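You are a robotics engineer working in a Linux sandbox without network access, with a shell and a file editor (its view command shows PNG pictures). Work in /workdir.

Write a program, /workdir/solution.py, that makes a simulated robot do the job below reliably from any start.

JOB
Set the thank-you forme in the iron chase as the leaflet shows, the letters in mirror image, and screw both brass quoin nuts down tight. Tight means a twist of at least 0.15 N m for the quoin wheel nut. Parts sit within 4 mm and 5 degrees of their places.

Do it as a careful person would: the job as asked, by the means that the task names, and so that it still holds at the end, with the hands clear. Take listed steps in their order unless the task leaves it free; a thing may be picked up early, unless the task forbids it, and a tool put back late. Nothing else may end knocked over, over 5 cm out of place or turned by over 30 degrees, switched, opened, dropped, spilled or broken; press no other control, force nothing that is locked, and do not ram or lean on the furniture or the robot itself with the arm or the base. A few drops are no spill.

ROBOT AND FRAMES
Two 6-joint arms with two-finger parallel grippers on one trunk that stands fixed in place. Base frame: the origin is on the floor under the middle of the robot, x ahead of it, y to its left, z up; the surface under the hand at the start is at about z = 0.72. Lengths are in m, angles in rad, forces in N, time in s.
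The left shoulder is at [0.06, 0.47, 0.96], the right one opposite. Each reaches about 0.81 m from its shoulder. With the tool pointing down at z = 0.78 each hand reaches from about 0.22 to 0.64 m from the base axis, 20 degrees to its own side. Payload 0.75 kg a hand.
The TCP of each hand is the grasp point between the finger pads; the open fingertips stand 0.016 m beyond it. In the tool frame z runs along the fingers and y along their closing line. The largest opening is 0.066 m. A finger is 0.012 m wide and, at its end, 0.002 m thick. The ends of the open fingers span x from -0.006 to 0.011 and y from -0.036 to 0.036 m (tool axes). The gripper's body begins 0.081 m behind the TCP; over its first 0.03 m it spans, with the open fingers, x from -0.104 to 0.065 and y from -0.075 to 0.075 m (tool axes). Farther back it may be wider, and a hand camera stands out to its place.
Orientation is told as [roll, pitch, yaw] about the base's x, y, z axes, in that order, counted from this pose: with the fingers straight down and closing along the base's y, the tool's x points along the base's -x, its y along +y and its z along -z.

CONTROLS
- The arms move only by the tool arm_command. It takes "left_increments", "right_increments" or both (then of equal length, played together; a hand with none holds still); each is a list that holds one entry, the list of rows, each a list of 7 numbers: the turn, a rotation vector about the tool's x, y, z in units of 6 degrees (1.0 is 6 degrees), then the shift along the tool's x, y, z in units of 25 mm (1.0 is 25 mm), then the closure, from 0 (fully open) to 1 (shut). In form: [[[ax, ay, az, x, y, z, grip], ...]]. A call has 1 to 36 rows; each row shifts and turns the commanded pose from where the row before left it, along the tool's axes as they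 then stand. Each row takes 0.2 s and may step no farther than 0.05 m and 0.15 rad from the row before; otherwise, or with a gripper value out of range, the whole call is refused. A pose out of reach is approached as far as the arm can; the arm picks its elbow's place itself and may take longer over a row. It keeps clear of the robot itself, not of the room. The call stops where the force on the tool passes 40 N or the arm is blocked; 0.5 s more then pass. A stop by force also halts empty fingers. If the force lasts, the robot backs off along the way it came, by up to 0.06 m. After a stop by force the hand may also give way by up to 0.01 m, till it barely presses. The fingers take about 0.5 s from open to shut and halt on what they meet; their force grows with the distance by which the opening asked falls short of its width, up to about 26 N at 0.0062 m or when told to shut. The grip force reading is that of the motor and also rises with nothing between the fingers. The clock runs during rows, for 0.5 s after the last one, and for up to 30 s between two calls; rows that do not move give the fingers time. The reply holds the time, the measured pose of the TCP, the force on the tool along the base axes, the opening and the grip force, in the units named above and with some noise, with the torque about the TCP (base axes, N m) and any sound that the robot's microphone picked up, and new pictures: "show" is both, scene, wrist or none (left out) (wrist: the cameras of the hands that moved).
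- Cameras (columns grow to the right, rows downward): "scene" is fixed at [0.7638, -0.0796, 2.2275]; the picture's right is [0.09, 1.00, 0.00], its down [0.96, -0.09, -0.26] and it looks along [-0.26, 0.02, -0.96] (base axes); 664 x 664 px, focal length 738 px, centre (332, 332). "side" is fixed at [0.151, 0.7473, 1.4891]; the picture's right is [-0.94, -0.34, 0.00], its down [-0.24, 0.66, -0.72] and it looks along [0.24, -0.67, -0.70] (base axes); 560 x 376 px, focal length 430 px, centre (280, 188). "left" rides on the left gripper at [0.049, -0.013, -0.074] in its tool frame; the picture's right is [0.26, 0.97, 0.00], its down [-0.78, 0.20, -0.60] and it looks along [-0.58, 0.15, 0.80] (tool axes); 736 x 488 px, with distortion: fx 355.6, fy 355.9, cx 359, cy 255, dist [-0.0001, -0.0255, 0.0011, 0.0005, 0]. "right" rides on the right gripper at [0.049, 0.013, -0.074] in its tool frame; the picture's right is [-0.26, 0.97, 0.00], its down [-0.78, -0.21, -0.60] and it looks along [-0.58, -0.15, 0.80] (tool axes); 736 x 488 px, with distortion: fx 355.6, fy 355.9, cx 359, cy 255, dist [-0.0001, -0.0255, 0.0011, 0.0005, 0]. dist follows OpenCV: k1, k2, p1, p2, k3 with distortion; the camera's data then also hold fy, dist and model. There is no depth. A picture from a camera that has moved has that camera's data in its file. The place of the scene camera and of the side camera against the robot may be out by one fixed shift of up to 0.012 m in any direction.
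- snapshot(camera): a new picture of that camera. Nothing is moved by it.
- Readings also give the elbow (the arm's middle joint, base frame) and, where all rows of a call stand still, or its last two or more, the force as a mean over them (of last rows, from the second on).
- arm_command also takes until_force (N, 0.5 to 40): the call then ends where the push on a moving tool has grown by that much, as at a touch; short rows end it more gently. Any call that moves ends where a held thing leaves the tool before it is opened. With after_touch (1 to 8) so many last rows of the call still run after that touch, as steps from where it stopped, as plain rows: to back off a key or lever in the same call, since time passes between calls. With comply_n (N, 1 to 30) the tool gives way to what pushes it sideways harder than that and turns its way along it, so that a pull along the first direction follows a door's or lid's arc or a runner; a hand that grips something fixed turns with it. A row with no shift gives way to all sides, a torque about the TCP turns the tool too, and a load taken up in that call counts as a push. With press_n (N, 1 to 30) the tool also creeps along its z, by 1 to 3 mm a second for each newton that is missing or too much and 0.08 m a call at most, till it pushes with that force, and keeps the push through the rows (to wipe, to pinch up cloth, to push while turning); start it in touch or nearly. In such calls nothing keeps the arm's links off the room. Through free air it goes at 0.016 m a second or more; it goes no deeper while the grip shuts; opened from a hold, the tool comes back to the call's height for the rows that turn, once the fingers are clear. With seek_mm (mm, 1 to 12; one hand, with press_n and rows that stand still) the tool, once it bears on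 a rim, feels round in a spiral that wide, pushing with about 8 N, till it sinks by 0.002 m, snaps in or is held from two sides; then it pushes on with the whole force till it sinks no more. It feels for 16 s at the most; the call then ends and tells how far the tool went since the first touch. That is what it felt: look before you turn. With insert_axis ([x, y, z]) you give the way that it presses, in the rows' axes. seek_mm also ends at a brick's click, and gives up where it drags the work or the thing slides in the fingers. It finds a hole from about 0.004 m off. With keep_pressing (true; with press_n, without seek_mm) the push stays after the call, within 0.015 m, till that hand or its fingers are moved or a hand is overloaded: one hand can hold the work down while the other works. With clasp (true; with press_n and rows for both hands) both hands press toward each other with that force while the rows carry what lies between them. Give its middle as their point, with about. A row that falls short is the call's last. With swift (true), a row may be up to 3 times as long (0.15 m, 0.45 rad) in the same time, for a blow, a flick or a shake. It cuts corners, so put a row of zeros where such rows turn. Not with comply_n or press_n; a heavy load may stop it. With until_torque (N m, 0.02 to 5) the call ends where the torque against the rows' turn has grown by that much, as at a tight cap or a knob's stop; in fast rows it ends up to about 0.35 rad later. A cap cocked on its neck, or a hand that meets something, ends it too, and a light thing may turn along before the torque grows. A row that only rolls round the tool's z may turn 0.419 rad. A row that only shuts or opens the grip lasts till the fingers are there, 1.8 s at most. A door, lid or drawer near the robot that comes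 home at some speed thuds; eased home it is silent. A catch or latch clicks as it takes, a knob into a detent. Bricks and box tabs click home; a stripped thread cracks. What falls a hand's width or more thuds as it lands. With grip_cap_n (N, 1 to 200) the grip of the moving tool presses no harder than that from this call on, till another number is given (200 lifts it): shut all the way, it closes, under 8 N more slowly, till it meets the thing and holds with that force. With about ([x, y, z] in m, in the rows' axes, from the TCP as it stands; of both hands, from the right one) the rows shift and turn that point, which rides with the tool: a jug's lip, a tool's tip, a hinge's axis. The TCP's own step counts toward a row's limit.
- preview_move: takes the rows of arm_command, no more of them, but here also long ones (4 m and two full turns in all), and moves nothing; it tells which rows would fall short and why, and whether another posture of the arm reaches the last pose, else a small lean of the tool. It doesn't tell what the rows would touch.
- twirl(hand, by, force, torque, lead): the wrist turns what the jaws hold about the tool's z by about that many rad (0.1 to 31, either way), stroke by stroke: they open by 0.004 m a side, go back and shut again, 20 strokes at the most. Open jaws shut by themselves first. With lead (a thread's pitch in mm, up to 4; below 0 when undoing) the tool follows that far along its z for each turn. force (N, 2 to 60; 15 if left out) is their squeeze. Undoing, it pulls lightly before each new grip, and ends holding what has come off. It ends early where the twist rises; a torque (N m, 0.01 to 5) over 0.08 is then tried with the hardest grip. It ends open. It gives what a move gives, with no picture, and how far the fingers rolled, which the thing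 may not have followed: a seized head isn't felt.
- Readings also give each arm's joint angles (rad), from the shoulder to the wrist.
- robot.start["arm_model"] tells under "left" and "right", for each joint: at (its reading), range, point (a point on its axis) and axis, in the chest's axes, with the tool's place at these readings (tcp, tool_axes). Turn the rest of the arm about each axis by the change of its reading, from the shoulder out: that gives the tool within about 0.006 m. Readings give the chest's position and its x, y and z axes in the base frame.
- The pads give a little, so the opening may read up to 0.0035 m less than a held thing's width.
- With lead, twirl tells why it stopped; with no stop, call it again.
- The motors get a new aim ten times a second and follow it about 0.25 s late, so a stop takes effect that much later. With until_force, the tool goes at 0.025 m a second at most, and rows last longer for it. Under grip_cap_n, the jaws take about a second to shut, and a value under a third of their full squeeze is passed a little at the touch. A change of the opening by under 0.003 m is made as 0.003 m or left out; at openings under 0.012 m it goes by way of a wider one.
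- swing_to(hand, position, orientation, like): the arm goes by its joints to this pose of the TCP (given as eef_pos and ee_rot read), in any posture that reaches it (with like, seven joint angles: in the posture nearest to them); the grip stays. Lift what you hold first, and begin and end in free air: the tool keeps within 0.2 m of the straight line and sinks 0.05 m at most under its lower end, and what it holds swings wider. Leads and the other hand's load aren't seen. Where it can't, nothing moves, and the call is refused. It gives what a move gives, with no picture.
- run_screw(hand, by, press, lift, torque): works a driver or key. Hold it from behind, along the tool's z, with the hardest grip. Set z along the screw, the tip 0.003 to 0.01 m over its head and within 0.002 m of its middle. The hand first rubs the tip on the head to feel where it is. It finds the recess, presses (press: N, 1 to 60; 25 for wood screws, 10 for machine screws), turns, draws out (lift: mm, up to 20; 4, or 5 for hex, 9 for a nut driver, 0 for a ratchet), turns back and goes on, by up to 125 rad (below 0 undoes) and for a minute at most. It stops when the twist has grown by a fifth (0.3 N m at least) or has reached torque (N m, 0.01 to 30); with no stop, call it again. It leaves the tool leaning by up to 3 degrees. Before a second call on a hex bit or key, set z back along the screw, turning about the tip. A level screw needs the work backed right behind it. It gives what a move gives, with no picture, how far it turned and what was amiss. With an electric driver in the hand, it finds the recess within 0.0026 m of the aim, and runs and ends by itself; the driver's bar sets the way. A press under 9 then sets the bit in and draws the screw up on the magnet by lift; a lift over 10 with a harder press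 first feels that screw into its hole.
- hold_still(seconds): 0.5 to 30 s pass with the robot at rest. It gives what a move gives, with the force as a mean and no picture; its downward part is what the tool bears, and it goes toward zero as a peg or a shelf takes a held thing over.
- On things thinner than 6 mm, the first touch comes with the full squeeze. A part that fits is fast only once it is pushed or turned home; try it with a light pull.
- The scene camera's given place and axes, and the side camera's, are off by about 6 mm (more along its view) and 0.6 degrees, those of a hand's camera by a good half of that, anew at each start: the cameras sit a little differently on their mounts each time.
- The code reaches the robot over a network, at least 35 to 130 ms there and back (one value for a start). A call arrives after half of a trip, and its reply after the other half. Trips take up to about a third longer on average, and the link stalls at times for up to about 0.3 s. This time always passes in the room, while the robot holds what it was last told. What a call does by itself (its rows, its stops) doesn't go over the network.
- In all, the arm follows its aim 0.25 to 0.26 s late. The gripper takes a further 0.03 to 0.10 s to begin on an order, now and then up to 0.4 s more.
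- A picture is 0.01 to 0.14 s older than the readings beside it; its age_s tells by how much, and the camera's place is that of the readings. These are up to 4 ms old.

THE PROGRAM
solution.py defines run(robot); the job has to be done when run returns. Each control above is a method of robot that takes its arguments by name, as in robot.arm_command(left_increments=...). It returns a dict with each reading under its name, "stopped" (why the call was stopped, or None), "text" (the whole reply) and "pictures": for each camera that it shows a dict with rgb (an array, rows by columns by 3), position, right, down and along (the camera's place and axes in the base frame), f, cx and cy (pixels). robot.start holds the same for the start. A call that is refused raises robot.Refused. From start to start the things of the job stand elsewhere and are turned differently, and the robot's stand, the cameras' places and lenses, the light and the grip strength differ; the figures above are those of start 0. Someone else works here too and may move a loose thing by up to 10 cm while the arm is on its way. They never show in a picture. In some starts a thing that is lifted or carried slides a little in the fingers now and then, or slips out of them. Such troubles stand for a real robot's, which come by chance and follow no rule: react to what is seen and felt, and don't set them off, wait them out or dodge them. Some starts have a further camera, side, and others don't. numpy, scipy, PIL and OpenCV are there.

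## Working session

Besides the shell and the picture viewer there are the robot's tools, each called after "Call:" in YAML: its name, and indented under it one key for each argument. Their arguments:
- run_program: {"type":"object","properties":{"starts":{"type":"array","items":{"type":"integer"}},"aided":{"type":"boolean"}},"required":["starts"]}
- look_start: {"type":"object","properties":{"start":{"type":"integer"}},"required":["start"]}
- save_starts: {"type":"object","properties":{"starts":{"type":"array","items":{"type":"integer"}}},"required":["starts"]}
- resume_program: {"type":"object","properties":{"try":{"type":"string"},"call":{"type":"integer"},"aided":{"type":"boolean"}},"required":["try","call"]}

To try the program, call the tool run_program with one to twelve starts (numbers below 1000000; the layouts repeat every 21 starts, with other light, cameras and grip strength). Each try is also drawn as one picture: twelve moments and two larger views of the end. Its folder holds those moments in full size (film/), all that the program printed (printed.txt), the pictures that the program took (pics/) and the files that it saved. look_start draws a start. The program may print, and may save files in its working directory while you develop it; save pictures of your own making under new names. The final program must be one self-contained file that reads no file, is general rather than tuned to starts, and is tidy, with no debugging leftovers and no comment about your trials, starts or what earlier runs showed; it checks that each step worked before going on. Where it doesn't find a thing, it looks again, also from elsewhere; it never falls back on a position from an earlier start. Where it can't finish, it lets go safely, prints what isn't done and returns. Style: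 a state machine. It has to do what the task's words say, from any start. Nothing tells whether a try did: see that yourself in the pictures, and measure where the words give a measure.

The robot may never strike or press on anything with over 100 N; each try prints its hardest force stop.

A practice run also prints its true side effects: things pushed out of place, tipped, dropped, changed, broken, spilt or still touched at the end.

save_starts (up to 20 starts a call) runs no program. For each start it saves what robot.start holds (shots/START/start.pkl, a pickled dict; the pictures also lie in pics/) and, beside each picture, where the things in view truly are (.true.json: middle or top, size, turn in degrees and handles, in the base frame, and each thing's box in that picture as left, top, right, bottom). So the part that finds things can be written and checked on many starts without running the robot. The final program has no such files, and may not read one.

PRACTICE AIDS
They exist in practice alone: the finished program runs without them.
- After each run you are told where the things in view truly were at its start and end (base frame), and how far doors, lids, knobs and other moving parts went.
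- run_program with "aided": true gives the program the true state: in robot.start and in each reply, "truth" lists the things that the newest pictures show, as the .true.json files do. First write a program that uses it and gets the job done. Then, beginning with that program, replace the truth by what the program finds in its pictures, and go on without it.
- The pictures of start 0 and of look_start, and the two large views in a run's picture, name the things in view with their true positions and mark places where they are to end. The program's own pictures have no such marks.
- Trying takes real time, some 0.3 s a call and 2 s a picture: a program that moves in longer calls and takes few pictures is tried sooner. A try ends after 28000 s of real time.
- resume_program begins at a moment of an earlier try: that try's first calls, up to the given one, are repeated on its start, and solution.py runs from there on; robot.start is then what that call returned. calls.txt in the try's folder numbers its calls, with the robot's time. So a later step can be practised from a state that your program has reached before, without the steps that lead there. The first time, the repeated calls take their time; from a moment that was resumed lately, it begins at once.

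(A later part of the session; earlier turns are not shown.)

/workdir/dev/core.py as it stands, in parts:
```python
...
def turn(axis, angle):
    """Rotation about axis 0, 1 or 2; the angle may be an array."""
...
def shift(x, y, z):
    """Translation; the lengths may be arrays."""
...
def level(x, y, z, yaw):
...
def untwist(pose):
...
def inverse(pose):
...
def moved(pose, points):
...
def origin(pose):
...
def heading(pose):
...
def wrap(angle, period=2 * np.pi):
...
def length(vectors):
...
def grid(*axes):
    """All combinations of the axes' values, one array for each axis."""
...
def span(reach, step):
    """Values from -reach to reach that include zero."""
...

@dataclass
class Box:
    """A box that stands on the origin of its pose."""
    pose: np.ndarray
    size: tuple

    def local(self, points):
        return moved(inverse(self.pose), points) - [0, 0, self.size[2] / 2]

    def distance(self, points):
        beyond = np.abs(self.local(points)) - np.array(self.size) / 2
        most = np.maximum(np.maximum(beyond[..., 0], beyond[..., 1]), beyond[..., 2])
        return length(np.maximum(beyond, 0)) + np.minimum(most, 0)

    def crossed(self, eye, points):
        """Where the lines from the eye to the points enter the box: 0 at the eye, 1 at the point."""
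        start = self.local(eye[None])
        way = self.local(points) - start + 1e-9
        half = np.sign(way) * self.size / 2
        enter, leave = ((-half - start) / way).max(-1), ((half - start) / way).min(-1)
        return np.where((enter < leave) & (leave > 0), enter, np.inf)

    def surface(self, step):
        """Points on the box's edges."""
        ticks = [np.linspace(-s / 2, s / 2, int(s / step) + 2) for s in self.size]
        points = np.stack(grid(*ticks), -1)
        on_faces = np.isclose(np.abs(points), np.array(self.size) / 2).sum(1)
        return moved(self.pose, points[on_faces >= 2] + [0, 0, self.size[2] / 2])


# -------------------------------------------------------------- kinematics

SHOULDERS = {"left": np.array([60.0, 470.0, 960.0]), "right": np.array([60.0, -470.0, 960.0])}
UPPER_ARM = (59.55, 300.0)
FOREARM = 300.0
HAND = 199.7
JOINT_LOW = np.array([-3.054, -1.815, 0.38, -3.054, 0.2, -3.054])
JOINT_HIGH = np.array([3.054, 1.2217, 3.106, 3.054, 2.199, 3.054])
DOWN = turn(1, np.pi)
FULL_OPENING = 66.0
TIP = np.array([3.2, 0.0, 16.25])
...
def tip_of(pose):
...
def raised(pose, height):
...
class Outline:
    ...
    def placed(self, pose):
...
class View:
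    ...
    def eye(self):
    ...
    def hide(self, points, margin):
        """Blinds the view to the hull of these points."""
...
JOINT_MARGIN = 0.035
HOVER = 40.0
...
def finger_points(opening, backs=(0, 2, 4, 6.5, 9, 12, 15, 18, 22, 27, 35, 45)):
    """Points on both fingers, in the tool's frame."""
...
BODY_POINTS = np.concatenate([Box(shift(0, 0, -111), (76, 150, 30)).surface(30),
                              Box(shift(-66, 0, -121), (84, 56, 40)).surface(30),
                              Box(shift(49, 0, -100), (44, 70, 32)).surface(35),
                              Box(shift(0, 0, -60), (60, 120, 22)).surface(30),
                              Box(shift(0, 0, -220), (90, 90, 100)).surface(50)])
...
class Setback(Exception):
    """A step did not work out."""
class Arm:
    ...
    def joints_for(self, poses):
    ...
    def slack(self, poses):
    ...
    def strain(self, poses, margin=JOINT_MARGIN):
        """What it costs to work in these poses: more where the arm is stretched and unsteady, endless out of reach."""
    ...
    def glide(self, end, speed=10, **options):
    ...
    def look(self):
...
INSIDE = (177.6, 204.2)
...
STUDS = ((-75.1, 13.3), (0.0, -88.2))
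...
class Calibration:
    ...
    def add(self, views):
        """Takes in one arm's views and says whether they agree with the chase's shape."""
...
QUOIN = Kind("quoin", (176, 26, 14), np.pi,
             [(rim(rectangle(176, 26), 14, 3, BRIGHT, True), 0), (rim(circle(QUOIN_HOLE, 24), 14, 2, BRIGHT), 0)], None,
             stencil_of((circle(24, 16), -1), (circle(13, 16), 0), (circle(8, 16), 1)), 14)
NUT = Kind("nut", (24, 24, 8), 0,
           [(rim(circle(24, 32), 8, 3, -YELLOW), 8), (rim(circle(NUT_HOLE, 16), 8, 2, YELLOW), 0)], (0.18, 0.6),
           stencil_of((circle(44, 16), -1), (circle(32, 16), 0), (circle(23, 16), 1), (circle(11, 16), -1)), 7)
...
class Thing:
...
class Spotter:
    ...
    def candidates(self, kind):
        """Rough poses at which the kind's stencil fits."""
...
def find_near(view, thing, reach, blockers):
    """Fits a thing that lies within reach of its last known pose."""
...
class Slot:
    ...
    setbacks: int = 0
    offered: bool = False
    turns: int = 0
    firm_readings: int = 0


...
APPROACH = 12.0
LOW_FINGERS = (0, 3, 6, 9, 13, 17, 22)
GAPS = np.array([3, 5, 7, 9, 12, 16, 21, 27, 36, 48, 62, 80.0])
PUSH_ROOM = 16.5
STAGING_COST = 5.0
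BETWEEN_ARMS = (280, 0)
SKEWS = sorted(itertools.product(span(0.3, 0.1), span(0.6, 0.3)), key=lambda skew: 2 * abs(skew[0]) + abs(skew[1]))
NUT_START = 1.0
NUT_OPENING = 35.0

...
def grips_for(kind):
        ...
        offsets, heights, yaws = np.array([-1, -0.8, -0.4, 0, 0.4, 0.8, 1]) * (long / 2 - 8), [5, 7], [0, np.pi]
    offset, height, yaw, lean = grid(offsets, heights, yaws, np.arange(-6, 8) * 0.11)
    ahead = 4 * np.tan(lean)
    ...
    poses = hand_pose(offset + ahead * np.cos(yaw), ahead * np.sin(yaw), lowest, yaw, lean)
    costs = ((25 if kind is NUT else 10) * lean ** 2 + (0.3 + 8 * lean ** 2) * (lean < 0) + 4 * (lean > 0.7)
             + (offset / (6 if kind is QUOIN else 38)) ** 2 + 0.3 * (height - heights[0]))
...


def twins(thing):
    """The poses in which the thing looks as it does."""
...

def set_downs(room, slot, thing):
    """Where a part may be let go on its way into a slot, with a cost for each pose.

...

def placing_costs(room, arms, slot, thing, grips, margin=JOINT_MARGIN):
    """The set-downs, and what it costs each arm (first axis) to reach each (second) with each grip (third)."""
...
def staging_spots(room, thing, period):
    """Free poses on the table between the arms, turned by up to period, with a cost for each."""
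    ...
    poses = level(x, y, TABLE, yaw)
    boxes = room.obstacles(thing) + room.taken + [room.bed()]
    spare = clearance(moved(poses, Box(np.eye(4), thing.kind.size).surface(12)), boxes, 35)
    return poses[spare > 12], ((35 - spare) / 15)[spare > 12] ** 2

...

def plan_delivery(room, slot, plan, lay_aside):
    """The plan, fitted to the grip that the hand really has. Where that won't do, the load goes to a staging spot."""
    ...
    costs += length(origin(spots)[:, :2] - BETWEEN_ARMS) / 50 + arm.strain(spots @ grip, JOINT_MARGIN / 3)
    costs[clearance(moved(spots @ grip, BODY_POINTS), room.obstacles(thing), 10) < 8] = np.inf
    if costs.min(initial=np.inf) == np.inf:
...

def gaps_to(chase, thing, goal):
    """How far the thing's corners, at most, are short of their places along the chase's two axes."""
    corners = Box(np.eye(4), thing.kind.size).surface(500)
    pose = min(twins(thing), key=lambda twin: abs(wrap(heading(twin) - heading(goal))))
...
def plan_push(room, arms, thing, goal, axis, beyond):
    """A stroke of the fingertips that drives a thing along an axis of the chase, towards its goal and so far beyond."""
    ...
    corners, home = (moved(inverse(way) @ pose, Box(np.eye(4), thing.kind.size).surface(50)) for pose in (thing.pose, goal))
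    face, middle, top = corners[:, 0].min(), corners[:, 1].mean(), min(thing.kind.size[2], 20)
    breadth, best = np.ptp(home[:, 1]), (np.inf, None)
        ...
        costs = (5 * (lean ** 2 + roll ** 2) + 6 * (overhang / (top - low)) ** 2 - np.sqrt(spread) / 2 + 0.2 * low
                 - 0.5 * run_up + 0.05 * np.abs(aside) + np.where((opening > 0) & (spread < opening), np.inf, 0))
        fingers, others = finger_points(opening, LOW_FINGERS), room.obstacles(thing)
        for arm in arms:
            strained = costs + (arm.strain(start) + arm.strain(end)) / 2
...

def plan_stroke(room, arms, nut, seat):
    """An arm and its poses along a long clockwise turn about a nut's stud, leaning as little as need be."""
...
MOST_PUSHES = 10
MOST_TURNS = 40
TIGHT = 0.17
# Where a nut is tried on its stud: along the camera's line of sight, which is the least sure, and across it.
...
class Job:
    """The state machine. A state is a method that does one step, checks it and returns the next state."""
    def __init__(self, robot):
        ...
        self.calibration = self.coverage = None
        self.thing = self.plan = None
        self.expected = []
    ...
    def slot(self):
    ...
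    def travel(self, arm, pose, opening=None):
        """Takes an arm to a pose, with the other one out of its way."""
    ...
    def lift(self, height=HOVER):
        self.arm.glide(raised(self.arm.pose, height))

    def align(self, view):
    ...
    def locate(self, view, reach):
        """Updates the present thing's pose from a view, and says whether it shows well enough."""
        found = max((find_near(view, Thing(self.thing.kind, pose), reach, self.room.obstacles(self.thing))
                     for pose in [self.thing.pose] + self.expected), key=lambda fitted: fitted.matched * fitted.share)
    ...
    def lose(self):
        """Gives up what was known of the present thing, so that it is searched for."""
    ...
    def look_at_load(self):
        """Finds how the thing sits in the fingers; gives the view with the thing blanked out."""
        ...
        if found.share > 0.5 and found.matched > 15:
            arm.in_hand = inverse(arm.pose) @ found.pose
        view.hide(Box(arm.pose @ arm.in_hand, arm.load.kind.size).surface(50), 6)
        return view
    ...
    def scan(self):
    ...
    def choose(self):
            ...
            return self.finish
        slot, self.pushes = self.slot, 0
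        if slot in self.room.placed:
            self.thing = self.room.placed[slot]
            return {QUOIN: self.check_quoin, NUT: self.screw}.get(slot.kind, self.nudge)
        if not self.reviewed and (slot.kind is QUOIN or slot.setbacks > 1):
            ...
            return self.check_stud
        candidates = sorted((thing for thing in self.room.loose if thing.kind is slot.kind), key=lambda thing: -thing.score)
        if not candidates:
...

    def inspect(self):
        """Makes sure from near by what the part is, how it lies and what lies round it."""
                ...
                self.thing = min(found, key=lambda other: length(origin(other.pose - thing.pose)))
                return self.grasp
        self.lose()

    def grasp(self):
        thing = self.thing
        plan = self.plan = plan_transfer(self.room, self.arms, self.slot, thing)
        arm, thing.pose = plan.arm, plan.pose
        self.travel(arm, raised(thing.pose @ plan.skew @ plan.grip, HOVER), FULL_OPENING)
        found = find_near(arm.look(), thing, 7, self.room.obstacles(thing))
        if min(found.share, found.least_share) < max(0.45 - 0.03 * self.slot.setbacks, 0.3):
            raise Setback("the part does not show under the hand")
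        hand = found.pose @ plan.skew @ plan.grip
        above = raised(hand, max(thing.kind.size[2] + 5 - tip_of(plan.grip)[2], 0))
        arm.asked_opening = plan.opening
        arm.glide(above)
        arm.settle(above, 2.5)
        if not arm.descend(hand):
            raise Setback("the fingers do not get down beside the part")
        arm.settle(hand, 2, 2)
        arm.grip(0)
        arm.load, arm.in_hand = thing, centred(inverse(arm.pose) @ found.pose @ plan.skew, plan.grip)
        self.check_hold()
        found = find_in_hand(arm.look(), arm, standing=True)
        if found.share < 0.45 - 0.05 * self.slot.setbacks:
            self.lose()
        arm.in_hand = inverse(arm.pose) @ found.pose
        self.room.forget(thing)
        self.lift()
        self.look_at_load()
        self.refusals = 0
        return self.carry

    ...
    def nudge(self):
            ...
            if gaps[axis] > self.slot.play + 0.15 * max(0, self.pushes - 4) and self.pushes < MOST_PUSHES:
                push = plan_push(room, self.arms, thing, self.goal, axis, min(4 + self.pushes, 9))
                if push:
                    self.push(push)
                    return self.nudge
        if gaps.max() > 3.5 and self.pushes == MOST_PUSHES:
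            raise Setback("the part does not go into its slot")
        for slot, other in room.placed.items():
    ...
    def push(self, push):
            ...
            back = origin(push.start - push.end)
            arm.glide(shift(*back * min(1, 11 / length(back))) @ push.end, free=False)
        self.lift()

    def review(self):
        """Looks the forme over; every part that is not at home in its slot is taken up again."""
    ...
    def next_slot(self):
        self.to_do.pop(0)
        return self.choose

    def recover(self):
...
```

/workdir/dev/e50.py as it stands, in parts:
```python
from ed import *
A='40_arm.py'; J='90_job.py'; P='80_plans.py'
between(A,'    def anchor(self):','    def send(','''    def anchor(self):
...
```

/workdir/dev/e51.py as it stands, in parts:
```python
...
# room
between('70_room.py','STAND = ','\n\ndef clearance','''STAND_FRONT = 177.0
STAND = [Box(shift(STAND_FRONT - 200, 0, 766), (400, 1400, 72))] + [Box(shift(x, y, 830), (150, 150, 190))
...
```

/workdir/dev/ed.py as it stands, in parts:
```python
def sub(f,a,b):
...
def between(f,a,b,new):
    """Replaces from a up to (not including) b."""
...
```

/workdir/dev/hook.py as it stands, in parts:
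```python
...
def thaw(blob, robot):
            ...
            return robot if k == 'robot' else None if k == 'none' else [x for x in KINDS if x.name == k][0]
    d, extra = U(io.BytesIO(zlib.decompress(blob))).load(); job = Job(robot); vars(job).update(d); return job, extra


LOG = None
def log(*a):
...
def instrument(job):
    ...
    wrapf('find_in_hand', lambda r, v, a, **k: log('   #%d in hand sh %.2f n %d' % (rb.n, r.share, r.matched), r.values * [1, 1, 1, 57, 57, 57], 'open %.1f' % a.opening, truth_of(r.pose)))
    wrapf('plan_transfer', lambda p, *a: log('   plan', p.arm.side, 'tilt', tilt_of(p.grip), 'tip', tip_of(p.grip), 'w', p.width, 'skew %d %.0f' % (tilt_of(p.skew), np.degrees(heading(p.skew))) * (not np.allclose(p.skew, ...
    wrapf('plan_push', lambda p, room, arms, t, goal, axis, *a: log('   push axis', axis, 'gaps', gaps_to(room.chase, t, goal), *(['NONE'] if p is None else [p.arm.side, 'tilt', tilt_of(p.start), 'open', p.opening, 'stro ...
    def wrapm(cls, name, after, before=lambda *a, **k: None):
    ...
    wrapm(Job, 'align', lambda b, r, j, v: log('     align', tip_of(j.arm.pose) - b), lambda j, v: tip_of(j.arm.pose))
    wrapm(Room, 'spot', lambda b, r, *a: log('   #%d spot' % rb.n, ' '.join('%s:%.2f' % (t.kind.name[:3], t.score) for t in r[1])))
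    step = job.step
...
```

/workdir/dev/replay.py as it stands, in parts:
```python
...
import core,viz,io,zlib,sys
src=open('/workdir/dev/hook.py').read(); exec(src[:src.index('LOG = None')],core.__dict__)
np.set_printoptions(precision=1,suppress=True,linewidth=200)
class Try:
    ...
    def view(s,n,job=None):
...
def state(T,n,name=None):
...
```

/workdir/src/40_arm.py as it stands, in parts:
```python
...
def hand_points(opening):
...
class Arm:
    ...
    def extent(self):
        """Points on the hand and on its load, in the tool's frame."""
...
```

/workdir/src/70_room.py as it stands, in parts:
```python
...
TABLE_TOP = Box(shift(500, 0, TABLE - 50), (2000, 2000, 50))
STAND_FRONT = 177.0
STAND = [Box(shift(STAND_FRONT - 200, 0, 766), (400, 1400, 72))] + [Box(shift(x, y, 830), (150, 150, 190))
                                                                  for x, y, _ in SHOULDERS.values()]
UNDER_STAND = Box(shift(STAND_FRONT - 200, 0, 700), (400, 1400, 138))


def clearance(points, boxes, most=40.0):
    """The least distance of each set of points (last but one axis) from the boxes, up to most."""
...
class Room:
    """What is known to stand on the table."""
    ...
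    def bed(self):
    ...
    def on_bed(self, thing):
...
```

```bash
cd /workdir/dev; cat > e52.py <<'EOF'
from ed import *
P='80_plans.py'
sub(P,'''NUT_START = 1.0
''','''AWKWARD = 25.0
NUT_START = 1.0
''')
sub(P,'np.arange(-6, 8) * 0.11','np.arange(-7, 8) * 0.11')
sub(P,'4 * (lean > 0.7)','4 * (np.abs(lean) > 0.7)')
between(P,'def set_downs(','def placing_costs','''def corners_of(kind, poses, step=500):
    return moved(poses, Box(np.eye(4), kind.size).surface(step))


def stud_in_the_way(slot, poses):
    """Whether a part at these poses in the chase's frame would meet a stud while it is pushed into the slot."""
    low, high = corners_of(slot.kind, poses).min(-2)[..., :2], corners_of(slot.kind, slot.pose).max(0)[:2]
    return np.any([((low < np.add(stud, 5)) & (high > np.subtract(stud, 5))).all(-1) for stud in STUDS], 0)


def gaps_to(chase, thing, goal):
    """How far the thing's corners, at most, are short of their places along the chase's two axes."""
    pose = min(twins(thing), key=lambda twin: abs(wrap(heading(twin) - heading(goal))))
    return ((corners_of(thing.kind, goal) - corners_of(thing.kind, pose)) @ chase[:3, :2]).max(0)


def lies_before(room, slot, thing):
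    """Whether a thing lies on the bed so that pushes alone bring it into the slot."""
    goal = room.chase @ slot.pose
    return (slot.kind not in (QUOIN, NUT) and room.on_bed(thing) and gaps_to(room.chase, thing, goal).min() > -2
            and abs(wrap(heading(thing.pose) - heading(goal), thing.kind.period)) < 0.2
            and not stud_in_the_way(slot, inverse(room.chase) @ thing.pose))


def set_downs(room, slot, thing):
    """Where a part may be let go on its way into a slot, with a cost for each pose.

    Type and furniture go down a little way off, to leave room for the fingers, and are pushed home afterwards.
    """
    goal = room.chase @ slot.pose
    if slot.kind is QUOIN:
        return raised(goal, np.array([8.5, 9.8, 11.0])), np.array([0, 1.5, 4.0])
    if slot.kind is NUT:
        return goal @ shift(0, 0, 5) @ turn(2, np.arange(18) * np.pi / 9), np.zeros(18)
    x, y, yaw = grid(GAPS, GAPS, span(0.06 if slot.kind.size[0] > 100 else 0, 0.03))
    square = shift(-x, -y, 0) @ slot.pose
    poses = square @ turn(2, yaw)
    points = corners_of(slot.kind, poses, 4)
    spare = clearance(moved(room.chase, points), room.obstacles(thing), 5)
    usable = ((points.min(1)[:, :2] + np.array(INSIDE) / 2 > PUSH_ROOM - 100 * np.abs(yaw)[:, None]).all(1)
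              & ~stud_in_the_way(slot, square) & (spare > 1.8))
    costs = 0.08 * (x + y) + 0.0007 * (x ** 2 + y ** 2) + 10 * np.abs(yaw) + 0.6 * np.maximum(0, 3.5 - spare) ** 2
    return (room.chase @ poses)[usable], costs[usable]


''')
between(P,'''    boxes = room.obstacles(thing) + room.taken''','''    return poses[spare > 12]''','''    spare = clearance(corners_of(thing.kind, poses, 12), room.hazards(thing) + room.taken, 35)
''')
between(P,'@dataclass\nclass Transfer','def plan_delivery','''@dataclass
class Transfer:
    """One arm's pick of a thing at a pose, and where it is taken: to a set-down, or to a staging spot for another pick.

    A thing that lies awkwardly is taken with the hand askew, and the shutting fingers tip and turn it by the skew.
    """
    arm: Arm
    pose: np.ndarray
    skew: np.ndarray
    grip: np.ndarray
    width: float
    opening: float
    awkwardness: float
    target: np.ndarray
    staged: bool


def skews_of(grips, rock, swivel):
    """For each grip, the part's move when the hand is rocked sideways and swivelled about the vertical."""
    feet = level(*tip_of(grips.poses).T[:2], 0, heading(grips.poses))
    return feet @ level(0, 0, grips.widths * abs(rock) / 4, swivel) @ turn(0, rock) @ inverse(feet)


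def under_stand(hands):
    return clearance(moved(hands, hand_points(FULL_OPENING)), [UNDER_STAND], 10) < 6


def hovering(hands, share=1.0):
    """Where hands wait before they go in: straight above, or back along the fingers if those reach under the stand."""
    backs = np.where(under_stand(hands)[:, None], -1.5 * hands[:, :3, 2], [0, 0, 1])
    return shift(*(share * HOVER * backs).T) @ hands


def crowding(room, arm, thing, grips, pose, extra):
    """What the things round about add to the cost of each grip, with the fingers so much wider open."""
    hands = pose @ grips.poses
    spare = grips.clearance(pose, extra, room.obstacles(thing) + [room.bed()] * (not room.on_bed(thing)))
    hovers = hovering(hands)
    able = (spare > 0.5) & ~under_stand(hovers) & (arm.slack(hovers) > JOINT_MARGIN)
    return np.where(able, 0.1 * (6 - spare) ** 2 + 3 * under_stand(hands) + room.distrust(hands), np.inf)


def plan_transfer(room, arms, slot, thing):
    """The cheapest transfer, or None if no hand can take the thing as it lies."""
    kind, grips = thing.kind, grips_for(thing.kind)
    poses, placing = placing_costs(room, arms, slot, thing, grips)
    spots, spot_costs = staging_spots(room, thing, kind.period)
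    onward = 60 + length(origin(spots)[:, :2] - BETWEEN_ARMS) / 20
    at_spots = [arm.strain(spots[:, None] @ grips.poses) for arm in arms]
    for strains, costs in zip(at_spots, placing.min(1, initial=np.inf) + grips.costs):
        onward = np.minimum(onward, (strains + costs).min(1))
    staging = [strains + (spot_costs + onward + STAGING_COST)[:, None] for strains in at_spots]
    skewed = [(rock, swivel) for rock, swivel in SKEWS if abs(rock) < kind.size[2] / 110 and abs(swivel) < 55 / kind.size[0]]
    best = np.inf, None
    for (rock, swivel), pose, (index, arm) in itertools.product(skewed, twins(thing), enumerate(arms)):
        skews, room_to_turn = skews_of(grips, rock, swivel), APPROACH + 28 * abs(swivel)
        ways = [(spots, staging[index], True), (poses, placing[index], False)][:1 if rock or swivel else 2]
        picking = grips.costs + arm.strain(pose @ skews @ grips.poses) + 20 * abs(rock) + 10 * abs(swivel)
        picking[(grips.widths > kind.size[1]) & (swivel != 0)] = np.inf
        if min((costs + picking).min(initial=np.inf) for _, costs, _ in ways) >= best[0]:
            continue
        picking += crowding(room, arm, thing, grips, pose @ skews, room_to_turn)
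        if swivel:
            swung = clearance(corners_of(kind, pose @ skews, 10), room.obstacles(thing), 1)
            picking += np.where(swung > -10, 1 - swung, np.inf)
        for targets, costs, staged in ways:
            costs = costs + picking
            order = np.argsort(costs, axis=None)[:600 if staged else 1]
            target, grip = np.unravel_index(order[costs.flat[order] < best[0]], costs.shape)
            if staged and len(grip):
                roomy = grips[grip].clearance(targets[target], APPROACH, room.hazards(thing)) > 2
                target, grip = target[roomy], grip[roomy]
            if len(grip):
                target, grip, width = target[0], grip[0], grips.widths[grip[0]]
                best = costs[target, grip], Transfer(arm, pose, skews[grip], grips.poses[grip], width, width + room_to_turn,
                                                     picking[grip], targets[target], staged)
    return best[1]


''')
sub(P,'costs[clearance(moved(spots @ grip, BODY_POINTS), room.obstacles(thing), 10) < 8] = np.inf','costs[clearance(moved(spots @ grip, BODY_POINTS), room.hazards(thing), 10) < 8] = np.inf')
between(P,'''def gaps_to(chase, thing, goal):
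    """How far the thing's corners, at most, are short of their places along the chase's two axes."""
    corners =''','    face, middle, top','''def plan_push(room, arms, thing, goal, direction, beyond):
    """A stroke of the fingertips that drives a thing in a direction, towards its goal and so far beyond."""
    way = level(*origin(goal), direction)
    corners, home = (corners_of(thing.kind, inverse(way) @ pose, 50) for pose in (thing.pose, goal))
''')
sub(P,'''                 - 0.5 * run_up + 0.05 * np.abs(aside) + np.where((opening > 0) & (spread < opening), np.inf, 0))
        fingers, others = finger_points(opening, LOW_FINGERS), room.obstacles(thing)
''','''                 - 0.5 * run_up + 0.05 * np.abs(aside) + room.distrust(start))
        costs[spread < opening] = np.inf
        fingers, others = finger_points(opening, LOW_FINGERS), room.hazards(thing)
''')
sub(P,'''def plan_stroke(''','''def plan_shove(room, arms, thing):
    """A push over the table, along or across a thing that no hand can take well, to where one can."""
    grips, options = grips_for(thing.kind), []
    boxes = room.obstacles(thing) + [room.bed()] * (not room.on_bed(thing))
    for quarter, distance in itertools.product(range(4), (20, 40, 70, 105)):
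        way = np.linspace(0, distance, 12)[1:]
        path = thing.pose @ shift(way * np.cos(quarter * np.pi / 2), way * np.sin(quarter * np.pi / 2), 0)
        spare = clearance(corners_of(thing.kind, np.r_[thing.pose[None], path], 10), boxes, 8)
        if spare[1:].min() >= spare[0] - 0.5:
            cost = min((grips.costs + arm.strain(pose @ grips.poses) + crowding(room, arm, thing, grips, pose, APPROACH)).min()
                       for pose in twins(Thing(thing.kind, path[-1])) for arm in arms)
            options.append((cost + distance / 30, path[-1], heading(thing.pose) + quarter * np.pi / 2))
    for cost, goal, direction in sorted(options, key=lambda option: option[0]):
        push = cost < AWKWARD and plan_push(room, arms, thing, goal, direction, 0)
        if push:
            return push
    return None


def plan_stroke(''')

J='90_job.py'
sub(J,'''MOST_TURNS = 40
''','''MOST_SHOVES = 4
MOST_TURNS = 40
''')
sub(J,'''        self.arm.glide(raised(self.arm.pose, height))
''','''        """Raises the hand, drawing it out from under the stand first."""
        points = moved(self.arm.pose, self.arm.extent())
        out = STAND_FRONT + 6 - points[points[:, 2] < STAND_TOP, 0].min(initial=np.inf)
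        if out > 0:
            self.arm.glide(shift(out + 4, 0, 5) @ self.arm.pose)
        self.arm.glide(raised(self.arm.pose, height))
''')
sub('70_room.py','''STAND_FRONT = 177.0
STAND = [Box(shift(STAND_FRONT - 200, 0, 766), (400, 1400, 72))] + [Box(shift(x, y, 830), (150, 150, 190))
                                                                  for x, y, _ in SHOULDERS.values()]
UNDER_STAND = Box(shift(STAND_FRONT - 200, 0, 700), (400, 1400, 138))
''','''STAND_FRONT, STAND_FOOT, STAND_TOP = 177.0, 766.0, 838.0
STAND = ([Box(shift(STAND_FRONT - 200, 0, STAND_FOOT), (400, 1400, STAND_TOP - STAND_FOOT))]
         + [Box(shift(x, y, 830), (150, 150, 190)) for x, y, _ in SHOULDERS.values()])
UNDER_STAND = Box(shift(STAND_FRONT - 200, 0, 0), (400, 1400, STAND_TOP))
''')
sub(J,'reach, self.room.obstacles(self.thing))','reach, self.room.blockers(self.thing))')
sub(J,'''            arm.in_hand = inverse(arm.pose) @ found.pose
        view.hide(''','''            swing = length(untwist(inverse(arm.pose @ arm.in_hand) @ found.pose)[3:])
            arm.in_hand = inverse(arm.pose) @ found.pose
            if swing > 0.15:
                raise Setback("the part has turned in the fingers")
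        view.hide(''')
between(J,'''        candidates = sorted((thing for thing in self.room.loose''','''    def inspect(''','''        candidates = sorted((thing for thing in room.loose if thing.kind is slot.kind),
                            key=lambda thing: -thing.score - room.on_bed(thing))
        wanted = sum(other.kind is slot.kind and other not in room.placed for other in self.to_do)
        if len(candidates) < wanted and self.coverage.goes_on(1 if candidates else 3):
            return self.search
        if not candidates:
            return self.finish
        self.thing = candidates[slot.setbacks // 3 % len(candidates)]
        return self.inspect

    def search(self):
        """Looks at another patch of the table for a part that is missing."""
        self.scan()
        return self.choose

''')
sub(J,'''        slot, self.pushes = self.slot, 0
        if slot in self.room.placed:
            self.thing = self.room.placed[slot]
''','''        slot, room, self.pushes = self.slot, self.room, 0
        if slot in room.placed:
            self.thing = room.placed[slot]
''')
sub(J,'''                return self.grasp
        self.lose()

''','''                return self.adopt if lies_before(self.room, self.slot, self.thing) and not self.slot.jammed else self.grasp
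        self.lose()

    def adopt(self):
        """Leaves a part where it lies on the bed, to be pushed home from there."""
        self.room.forget(self.thing)
        self.room.placed[self.slot], self.reviewed = self.thing, False
        return self.choose

    def shove(self):
        """Pushes a part over the table to where it can be taken."""
        self.push(self.stroke)
        self.thing.pose, self.expected = (self.expected or [self.thing.pose])[0], []
        return self.inspect

''')
between(J,'''    def grasp(self):''','''        arm.asked_opening = plan.opening''','''    def grasp(self):
        """Takes the part and sees how it sits in the fingers."""
        thing, room = self.thing, self.room
        plan = self.plan = plan_transfer(room, self.arms, self.slot, thing)
        if (plan is None or plan.awkwardness > AWKWARD) and self.pushes < MOST_SHOVES:
            self.stroke = plan_shove(room, self.arms, thing)
            if self.stroke:
                return self.shove
        if plan is None:
            raise Setback("no way to take it")
        arm, thing.pose = plan.arm, plan.pose
        hand = thing.pose @ plan.skew @ plan.grip
        room.tried.append(hand)
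        back = origin(hovering(hand[None])[0] - hand)
        self.travel(arm, shift(*back) @ hand, FULL_OPENING)
        found = find_near(arm.look(), thing, 7, room.blockers(thing))
        if min(found.share, found.least_share) < max(0.45 - 0.03 * self.slot.setbacks, 0.3):
            raise Setback("the part does not show under the hand")
        hand = found.pose @ plan.skew @ plan.grip
        above = shift(*back / back[2] * max(thing.kind.size[2] + 5 - tip_of(plan.grip)[2], 0)) @ hand
''')
sub(P,'def hovering(hands, share=1.0):','def hovering(hands):')
sub(P,'(share * HOVER * backs)','(HOVER * backs)')
sub(J,'''        self.room.forget(thing)
        self.lift()
        self.look_at_load()
        self.refusals = 0
''','''        room.forget(thing)
        self.refusals = 0
        self.lift()
        self.look_at_load()
''')
sub(J,'self.thing = self.plan = None','self.thing = self.plan = self.stroke = None')
sub(J,'''                push = plan_push(room, self.arms, thing, self.goal, axis, min(4 + self.pushes, 9))
''','''                push = plan_push(room, self.arms, thing, self.goal, heading(room.chase) + axis * np.pi / 2,
                                 min(4 + self.pushes, 9))
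''')
sub(J,'''        if gaps.max() > 3.5 and self.pushes == MOST_PUSHES:
            raise Setback''','''        if gaps.max() > 3.5:
            room.loose.append(room.placed.pop(self.slot))
            self.slot.jammed, self.reviewed = True, False
            raise Setback''')
sub(J,'''            arm.glide(shift(*back * min(1, 11 / length(back))) @ push.end, free=False)
''','''            arm.glide(shift(*back * min(1, 11 / length(back))) @ push.end, free=False)
        else:
            self.room.tried.append(push.start)
''')
sub(J,'''        self.to_do.pop(0)
''','''        self.to_do.pop(0)
        self.room.tried = []
''')
sub('75_forme.py','''    offered: bool = False
''','''    jammed: bool = False
    offered: bool = False
''')
sub('dev/hook.py',"lambda p, *a: log('   plan', p.arm.side,","lambda p, *a: log('   plan NONE') if p is None else log('   plan', 'awk %.1f' % p.awkwardness, p.arm.side,")
sub('dev/hook.py',"lambda p, room, arms, t, goal, axis, *a: log('   push axis', axis, 'gaps',","lambda p, room, arms, t, goal, axis, *a: log('   push dir %.0f' % np.degrees(axis), 'gaps',")
sub('dev/hook.py',"job = Job(robot); vars(job).update(d); return job, extra","""job = Job(robot); vars(job).update(d)
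    for k, v in vars(Room()).items(): vars(job.room).setdefault(k, v)
    for a in job.arms: vars(a).setdefault('table_colour', np.full(3, np.log(130)))
    return job, extra""")
sub('dev/hook.py',"for t in r[1])))","for t in r[1]), 'edge %.0f' % job.room.edge))")
EOF
python e52.py && python build.py && export OMP_NUM_THREADS=1 OPENBLAS_NUM_THREADS=1 && python -c "import core" && python -m pyflakes core.py 2>/dev/null; grep -h '!!' ../runs/018_start{3,4,8,12,16,17}/log.txt | cut -c1-100 | awk '{k=$3" "$4" "$5" "$6" "$7; if(k!=p) print; p=k}'
```

```text
!! #604 grasp: the part does not show under the hand
!! #641 inspect: the Y is not where it was
!! #1757 to do 8
!! #834 grasp: the quoin is not where it was
!! #918 grasp: no way to take it
!! #952 to do 3
!! #663 grasp: the part does not show under the hand
!! #683 stage: something lies on the spot
!! #1262 to do 0
!! #205 grasp: the part does not show under the hand
!! #214 inspect: the K is not where it was
!! #816 to do 17
!! #145 nudge: the narrow furniture is not where it was
!! #159 grasp: the fingers do not get down beside the part
!! #169 grasp: stopped in row 23 (right hand): the force on the tool passed its limit at 58 N (the r
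!! #181 grasp: the fingers do not get down beside the part
!! #245 to do 19
!! #381 grasp: no way to take it
!! #438 to do 13
```

```bash
cd /workdir/dev; export OMP_NUM_THREADS=1 OPENBLAS_NUM_THREADS=1; cat > t72.py <<'EOF'
"""t72.py RUN:CALL...: the plan for a grasp state, with shoves."""
from replay import *
from core import *
import time
def tilt(P): return round(np.degrees(np.arccos(min(1,abs(P[2,2])))))
def show(j):
    t=j.thing
    for k in range(4):
        t0=time.time(); p=plan_transfer(j.room,j.arms,j.slot,t); t1=time.time()
        print('  ',t.kind.name,origin(t.pose),round(np.degrees(heading(t.pose))),'r',min(round(length((origin(t.pose)-s)[:2])) for s in SHOULDERS.values()),'plan',p and (p.arm.side,'awk %.1f'%p.awkwardness,tilt(p.grip),tilt(p.skew),round(np.degrees(heading(p.skew))),p.staged,origin(p.target),origin(hovering((p.pose@p.skew@p.grip)[None])[0]-p.pose@p.skew@p.grip)),'%.1fs'%(t1-t0))
        if p and p.awkwardness<=AWKWARD: break
        s=plan_shove(j.room,j.arms,t); print('   shove',s and (s.arm.side,s.opening,tilt(s.start),tip_of(s.start),tip_of(s.end),origin(s.outcome),'q3 %.2f'%s.arm.joints_for(s.start)[2]),'%.1fs'%(time.time()-t1))
        if not s: break
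        t.pose=s.outcome
if __name__=='__main__':
  for a in sys.argv[1:]:
    run,n=a.split(':'); T=Try(run); j=state(T,int(n),'grasp'); print(a); j.room.edge=-700; show(j)
EOF
grep -h "grasp" ../runs/018_start4/log.txt | tail -14 | head -6;  grep -n "skew" ../runs/018_start14/log.txt | head -3; grep -B3 "skew" ../runs/018_start14/log.txt | grep " grasp " | head -3; python t72.py 018_start4:827 018_start4:918 018_start17:381
```

```text
#903 t1902 cpu219 grasp quoin
!! #909 grasp: the quoin is not where it was
#918 t1936 cpu221 grasp quoin
!! #918 grasp: no way to take it
#924 t1943 cpu222 grasp quoin
!! #924 grasp: no way to take it
731:   plan right tilt 6 tip [-53.2  -0.    7. ] w 16 skew 17 0 staged 279.0 -180.0 720.0 112.5d
847:   plan right tilt 32 tip [2.5 0.  9.1] w 26 skew 17 17 staged 439.0 -280.0 720.0 -0.0d
860:   plan right tilt 32 tip [2.5 0.  9.1] w 26 skew 17 17 staged 311.0 -40.0 720.0 90.0d
#817 t1682 cpu205 grasp narrow furniture
#904 t1858 cpu230 grasp quoin
#917 t1882 cpu232 grasp quoin
018_start4:827
   quoin [ 711.6 -265.7  720. ] -70 r 683 plan None 0.4s
   shove None 0.7s
018_start4:918
   quoin [ 759.4 -225.6  720. ] -43 r 741 plan None 0.4s
   shove None 0.7s
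018_start17:381
   T [465.7 173.9 720. ] 86 r 502 plan ('left', 'awk 3.0', 0, 0, -17, True, array([263.,  40., 720.]), array([ 0.,  0., 40.])) 2.5s
```

```bash
cd /workdir/dev; export OMP_NUM_THREADS=1 OPENBLAS_NUM_THREADS=1; cat > t73.py <<'EOF'
from t72 import *
T=Try('018_start4'); j=state(T,827,'grasp'); j.room.edge=-700; room,arms,thing=j.room,j.arms,j.thing
print([(t.kind.name[:5],origin(t.pose)[:2].round().tolist(),round(np.degrees(heading(t.pose)))) for t in room.loose],'leaflet',origin(room.leaflet.pose),np.degrees(heading(room.leaflet.pose)),'chase',origin(room.chase))
grips=grips_for(thing.kind); boxes = room.obstacles(thing) + [room.bed()]
for quarter, distance in itertools.product(range(4), (20, 40, 70, 105)):
    way = np.linspace(0, distance, 12)[1:]
    path = thing.pose @ shift(way * np.cos(quarter * np.pi / 2), way * np.sin(quarter * np.pi / 2), 0)
    spare = clearance(corners_of(thing.kind, np.r_[thing.pose[None], path], 10), boxes, 8)
    cost = min((grips.costs + arm.strain(pose @ grips.poses) + crowding(room, arm, thing, grips, pose, APPROACH)).min() for pose in twins(Thing(thing.kind, path[-1])) for arm in arms)
    p=plan_push(room, arms, thing, path[-1], heading(thing.pose) + quarter * np.pi / 2, 0)
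    print(quarter,distance,origin(path[-1]),'%.1f %.1f'%(spare[0],spare[1:].min()),round(cost,1),p and (p.opening,tilt(p.start),tip_of(p.start)))
EOF
python t73.py; ls ../runs/018_start4/ ../runs/018_start4/film | head -30
```

```text
[('quoin', [712.0, -266.0], -70), ('quoin', [308.0, -413.0], 14), ('nut', [375.0, 128.0], 0), ('nut', [464.0, 188.0], 0), ('E', [395.0, 307.0], -2)] leaflet [767.   94.6 664.3] 4.583662361046587 chase [479.6 -74.5 726. ]
0 20 [ 718.6 -284.4  720. ] 8.0 8.0 inf (0, 35, array([ 681.7, -171.7,  729.3]))
0 40 [ 725.5 -303.2  720. ] 8.0 8.0 inf (0, 35, array([ 681.7, -171.7,  729.3]))
0 70 [ 736.  -331.3  720. ] 8.0 8.0 inf (0, 35, array([ 681.7, -171.7,  729.3]))
0 105 [ 748.2 -364.1  720. ] 8.0 8.0 inf (0, 35, array([ 681.7, -171.7,  729.3]))
1 20 [ 730.4 -258.7  720. ] 8.0 8.0 inf (56, 34, array([ 690.9, -273.4,  726.8]))
1 40 [ 749.1 -251.8  720. ] 8.0 8.0 inf (0, 34, array([ 690.9, -273.4,  726.8]))
1 70 [ 777.2 -241.3  720. ] 8.0 8.0 inf (0, 34, array([ 690.9, -273.4,  726.8]))
1 105 [ 810.  -229.1  720. ] 8.0 8.0 inf (0, 34, array([ 690.9, -273.4,  726.8]))
2 20 [ 704.6 -246.9  720. ] 8.0 8.0 inf None
2 40 [ 697.7 -228.2  720. ] 8.0 8.0 inf None
2 70 [ 687.2 -200.1  720. ] 8.0 8.0 inf None
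2 105 [ 675.  -167.3  720. ] 8.0 8.0 inf None
3 20 [ 692.9 -272.7  720. ] 8.0 8.0 inf (56, 41, array([ 738.8, -255.6,  730.7]))
3 40 [ 674.1 -279.6  720. ] 8.0 8.0 inf (56, 41, array([ 745.7, -274.4,  730.7]))
3 70 [ 646.  -290.1  720. ] 8.0 8.0 inf (0, 41, array([ 738.8, -255.6,  730.7]))
3 105 [ 613.2 -302.3  720. ] 8.0 5.0 0.1 (0, 41, array([ 738.8, -255.6,  730.7]))
../runs/018_start4/:
calls.pkl
calls.txt
film
film.png
log.txt
pics
printed.txt
solution.py
states.pkl

../runs/018_start4/film:
00_0s.png
01_50s.png
02_115s.png
03_182s.png
04_301s.png
05_464s.png
06_717s.png
07_938s.png
08_1167s.png
09_1365s.png
10_1690s.png
11_1983s.png
```

```bash
cd /workdir/dev; export OMP_NUM_THREADS=1 OPENBLAS_NUM_THREADS=1; cat > e53.py <<'EOF'
from ed import *
P='80_plans.py'
sub(P,'itertools.product(range(4), (20, 40, 70, 105))','itertools.product(range(4), range(15, 150, 15))')
sub(P,'boxes, 8)\n        if spare[1:].min() >= spare[0] - 0.5:','boxes, 4)\n        if spare[1:].min() >= spare[0] - 0.5:')
sub(P,'''- 0.5 * run_up + 0.05 * np.abs(aside) + room.distrust(start))''','''- 0.5 * run_up + 0.05 * np.abs(aside) + 0.02 * (home[:, 0].min() - stop) + room.distrust(start))''')
sub('90_job.py','MOST_SHOVES = 4','MOST_SHOVES = 6')
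EOF
python e53.py; python build.py; python t72.py 018_start4:827 018_start14:817 018_start14:904; cat t63.py
```

```text
018_start4:827
   quoin [ 711.6 -265.7  720. ] -70 r 683 plan None 0.4s
   shove ('right', 0, 41, array([ 738.8, -255.6,  730.7]), array([ 697.8, -270.8,  730.7]), array([ 675.4, -279.2,  720. ]), 'q3 0.83') 1.8s
   quoin [ 675.4 -279.2  720. ] -70 r 644 plan None 0.3s
   shove ('right', 56, 28, array([ 703.5, -268.7,  726.3]), array([ 642.6, -291.4,  726.3]), array([ 619.1, -300.1,  720. ]), 'q3 0.80') 1.9s
   quoin [ 619.1 -300.1  720. ] -70 r 584 plan ('right', 'awk 0.3', 0, 0, 0, False, array([404.5, -61.2, 734.5]), array([ 0.,  0., 40.])) 0.4s
018_start14:817
   narrow furniture [ 487.2 -147.9  726. ] 0 r 535 plan None 6.4s
   shove None 0.9s
018_start14:904
   quoin [ 743.3 -371.5  720. ] -59 r 690 plan None 0.4s
   shove None 2.3s
"""Can every kind be taken wherever it may lie?"""
from t21 import *
import core
from multiprocessing import Pool
def one(seed):
    rng=np.random.default_rng(seed); room,arms=setup([0,3,5,8,10,12][seed%6]); room.loose=[]; F=forme(); slot=F[[0,1,2,7,15,17,4][seed%7]]
    for s in F[:F.index(slot)]: room.placed[s]=Thing(s.kind,room.chase@s.pose)
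    while True:
        mode=rng.integers(3)
        if mode<2:
            r=rng.uniform(660,730); a=rng.uniform(-1.2,1.2); p=SHOULDERS[rng.choice(['left','right'])][:2]+r*np.array([np.cos(a),np.sin(a)])
        else: p=np.array([rng.uniform(190,250),rng.uniform(-600,600)])
        rr=min(length(p-s[:2]) for s in SHOULDERS.values()); t=Thing(slot.kind,level(*p,720,rng.uniform(-3.14,3.14)),1.)
        pts=t.box.surface(10)
        if (mode==2 or rr>660) and abs(p[1])<640 and pts[:,0].min()>168 and clearance(pts[None],[room.bed(),room.leaflet])[0]>15: break
    room.loose=[t]; t0=time.time(); s=''
    try:
        for k in range(4):
            q=plan_transfer(room,arms,slot,t); s+=f'{q.arm.side[0]}{tilt(q.grip)}/{np.degrees(np.arccos(min(1,q.skew[2,2]))):.0f}/{np.degrees(heading(q.skew)):.0f}/o{tip_of(q.grip)[0]:.0f} '; t.pose=q.target
            if not q.staged: break
    except Setback: s+='FAIL'
    return slot.kind.name[:5],p.round().tolist(),round(rr),s,round(time.time()-t0,1)
if __name__=='__main__':
    R=Pool(2).map(one,range(int(sys.argv[1])))
    print(len(R),'fails',sum('FAIL' in r[3] for r in R),'mean time',np.mean([r[4] for r in R]))
    for r in sorted(R,key=lambda r:r[2]):
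        if 'FAIL' in r[3] or r[3].count(' ')>3: print(r)
    print([r for r in R if r[0]=='quoin'][:14])
```

```bash
cd /workdir/dev; export OMP_NUM_THREADS=1 OPENBLAS_NUM_THREADS=1; sed -i "s/T=Try('018_start4'); j=state(T,827,'grasp')/T=Try(sys.argv[1]); j=state(T,int(sys.argv[2]),'grasp')/; s/range(4), (20, 40, 70, 105)/range(4), (20, 40, 70, 105, 135)/" t73.py; python t73.py 018_start14 904; python lg.py 018_start14 770 900 s | cut -c1-420
```

```text
[('quoin', [743.0, -371.0], -59), ('E', [393.0, 305.0], -3), ('nut', [208.0, 260.0], 0), ('nut', [234.0, 156.0], 0), ('L', [543.0, 113.0], 2)] leaflet [729.9 182.5 664.3] 0.5729577951308232 chase [475.5 -76.3 726. ]
0 20 [ 753.8 -388.5  720. ] 8.0 8.0 inf (0, 24, array([ 695.5, -285. ,  725.4]))
0 40 [ 764.2 -405.6  720. ] 8.0 8.0 inf (0, 27, array([ 695.2, -285.1,  726. ]))
0 70 [ 779.9 -431.1  720. ] 8.0 8.0 inf (0, 29, array([ 696.6, -284.2,  725.6]))
0 105 [ 798.2 -461.   720. ] 8.0 8.0 inf (0, 29, array([ 696.6, -284.2,  725.6]))
0 135 [ 813.8 -486.6  720. ] 8.0 8.0 inf (0, 29, array([ 696.6, -284.2,  725.6]))
1 20 [ 760.4 -361.   720. ] 8.0 8.0 inf (56, 34, array([ 714.1, -365.9,  726.8]))
1 40 [ 777.4 -350.6  720. ] 8.0 8.0 inf (56, 41, array([ 714.4, -365.7,  730.7]))
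1 70 [ 803.  -334.9  720. ] 8.0 8.0 inf (0, 35, array([ 724.7, -383.3,  727. ]))
1 105 [ 832.8 -316.6  720. ] 8.0 8.0 inf (0, 35, array([ 724.7, -383.3,  727. ]))
1 135 [ 858.4 -300.9  720. ] 8.0 8.0 inf (0, 35, array([ 724.7, -383.3,  727. ]))
2 20 [ 732.9 -354.4  720. ] 8.0 8.0 inf None
2 40 [ 722.4 -337.3  720. ] 8.0 8.0 inf None
2 70 [ 706.7 -311.8  720. ] 8.0 8.0 inf None
2 105 [ 688.5 -281.9  720. ] 8.0 8.0 inf None
2 135 [ 672.8 -256.3  720. ] 8.0 8.0 inf None
3 20 [ 726.3 -381.9  720. ] 8.0 8.0 inf None
3 40 [ 709.2 -392.4  720. ] 8.0 8.0 inf None
3 70 [ 683.6 -408.   720. ] 8.0 8.0 19.3 None
3 105 [ 653.8 -426.3  720. ] 8.0 8.0 0.6 None
3 135 [ 628.2 -442.   720. ] 8.0 8.0 0.0 None

#770 nudge wide: near wide furniture moved [14.4 -11.4 0. 0. -0. 0.8] | near wide furniture moved [14.3 -8.1 0. 0. -0. 0.8] | 
#772 inspect narro: 
#775 grasp narro: plan right tilt 0 tip [-53.6 0. 5.] w 16 gap [5. 3.] 483.9 -145.2 726.0 -0.3d | near narrow furniture moved [0.1 0.4 -0.1 0. -0. -0.1] | [-0.1 -1.2 -1.2] F [-4.5 0.9 3.] tq 0.01 op 27.5 | in hand [1.5 0.1 -0.3 -0.3 -0.2 -0.4] open 15.0 | in hand [0.1 -0.1 -0.4 -0.1 -1.5 0.3] open 15.0 | 
#787 set_down narro: in hand [2. -1.1 -2.7 -1.3 -1.3 0.5] open 15.0 | [0.6 -0.9 -0.7] F [-5.2 -6.2 6.2] tq -0.02 op 15.0 | !! #792 set_down: stopped in row 1 (right hand): the force on the tool passed its limit at | 
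#792 recover narro: !! #794 recover: the narrow furniture is not where it was | 
#794 recover narro: 
#797 review narro: near narrow furniture moved [0.1 -0. -0. 0. 0. 0.] | near narrow furniture moved [0.1 -0. -0. 0. 0. 0.] | near wide furniture moved [-0.4 -0.2 -0. 0. 0. 0.] | near wide furniture moved [0.3 -0.1 -0. 0. 0. 0.] | near K moved [0.2 -0.1 -0. 0. 0. 0.4] | near K moved [0.3 0. -0. 0. 0. 0.4] | near N moved [0.1 -0.3 -0. 0. 0. -0.1] | near N moved [0.3 -0.2 -0. 0. 0. 0.] | near A moved [0.2 1. -0. 0. 0. -
#800 nudge wide: near wide furniture moved [0. 0. -0. -0. 0. -0.] | push axis 0 gaps [1.6 -0.1] right tilt 7 open 56 stroke 10.6 | [-0.5 0.3 -1.9] F [-6.7 -8.2 2.6] tq 0.00 op 55.9 | [-4.7 -0.8 -3.9] F [-11. -11. 2.8] tq 0.00 op 55.9 | [-0.1 1.7 0.6] F [8.7 10.2 -4.6] tq -0.03 op 55.9 | 
#809 nudge wide: near wide furniture moved [0.3 0.7 -0.4 -0. 0. 2.5] | near wide furniture moved [0.3 0.5 -0.5 -0. 0. 0.7] | 
#814 inspect narro: 
#817 grasp narro: plan right tilt 6 tip [-53.2 -0. 7.] w 16 skew 17 0 staged 279.0 -180.0 720.0 112.5d | near narrow furniture moved [0.3 -0.8 -0.1 0. -0. -0.3] | [0.8 -0.1 -0.1] F [-2.1 -1.5 3.3] tq 0.07 op 28.1 | in hand [-1. 0.3 -0.1 -0. 0. -0.1] open 16.2 | in hand [-0. 0. -0.7 0. -0.4 -0.1] open 15.1 | 
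#829 stage narro: in hand [-0.1 0.3 -0.9 0.1 1.1 -0.2] open 15.1 | [-0.1 0.9 1.1] F [-3.5 -4.1 7.2] tq 0.07 op 15.0 | 
#833 inspect narro: 
#836 grasp narro: plan right tilt 0 tip [-53.6 0. 5.] w 16 gap [5. 7.] 483.9 -149.2 726.0 3.1d | near narrow furniture moved [0.7 -0.5 -0.1 0. -0. -0.4] | [-0.9 -0.6 -1.6] F [-4.2 -4.4 1.9] tq 0.01 op 28.1 | in hand [1.6 -0.7 -3.2 -1.3 -3.1 0.7] open 15.0 | in hand [-0.1 0.4 1. 0.3 3.5 -0.9] open 15.0 | delivery gap [7. 7.] 481.9 -149.2 726.0 1.4d | 
#848 set_down narro: in hand [1.7 -0.9 -2.2 -1.1 -1.8 0.3] open 15.0 | [-0.7 -0.2 -0.9] F [1.9 0.2 2.9] tq 0.04 op 15.0 | 
#854 nudge narro: near narrow furniture moved [2.8 0.6 -0.1 0. -0. -0.2] | push axis 1 gaps [5.1 8.4] right tilt 7 open 56 stroke 17.4 | [-1.6 -1.5 -1.5] F [-5.9 -2.7 4.4] tq 0.05 op 55.9 | [0.4 -4. -2.4] F [-11. -9. 3.5] tq -0.04 op 55.9 | [0.2 -0.5 -0.7] F [12.2 7.6 -4.8] tq -0.00 op 55.9 | 
#863 nudge narro: near narrow furniture moved [1.1 7.3 -0.2 0. 0. -0.9] | near narrow furniture moved [1.3 7.2 -0. -0. 0. -1.4] | push axis 0 gaps [3.7 -9.] right tilt 14 open 0 stroke 13.7 | [0.4 -1.5 -1.2] F [-3.4 -4.8 3.] tq -0.03 op 0.0 | [-2.8 -1.1 -1.9] F [-7.1 -5.8 3.1] tq 0.07 op 0.0 | [0.9 -0.4 1.6] F [6.8 8.1 -5.8] tq -0.09 op 0.0 | 
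#871 nudge narro: near narrow furniture moved [4.3 -5.1 -0.1 0. 0. -0.1] | near narrow furniture moved [0.6 -5.1 -0.1 0. 0. -0.1] | 
#873 review quoin: near narrow furniture moved [0.2 -0. -0. 0. 0. 0.1] | near narrow furniture moved [0.3 -0. -0. 0. 0. 0.1] | near wide furniture moved [-0.1 -0. -0. 0. -0. -0.1] | near wide furniture moved [0. -0. 0. 0. -0. -0.1] | near K moved [-0. 0.1 -0. -0. 0. -0.3] | near K moved [0.3 0.1 -0. -0. 0. 0.1] | near N moved [0. -0. 0. 0. -0. 0.1] | near N moved [0.3 -0.2 0. 0. -0. 0.1] | near A moved [-0.1 -0.1 -0.
#876 inspect quoin: 
#879 grasp quoin: plan right tilt 0 tip [0. 0. 6.5] w 26 gap [0. 0.] 400.4 -62.6 734.5 89.7d | near quoin moved [-0.1 0.1 0. -0. 0. -0.] | [0.5 -0.7 0.4] F [1.9 -0.3 2.4] tq 0.04 op 38.4 | in hand [-0.1 0.1 -0.1 0. 0.1 -0.3] open 25.5 | in hand [0. -0. -0.1 -0. -0.1 0.] open 25.5 | 
#890 seat_quoin quoin: in hand [0. 0. 0.1 0. 0.1 -0.] open 25.5 | [-0.3 0.1 -0.7] F [1. 1.9 1.1] tq -0.02 op 25.5 | 
#893 sink_quoin quoin: [0.1 -0.1 -1.4] F [2.9 4. -8.] tq 0.02 op 25.5 | [0.1 0.1 1.] F [-4.2 -4.5 1.5] tq -0.02 op 25.5 | in hand [-0.1 0. 0.1 -0. -0. 0.] open 25.5 | 
#898 check_quoin quoin: near quoin moved [0.2 -0.3 0.1 -0. -0. 0.1] | 
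#900 inspect quoin:
```

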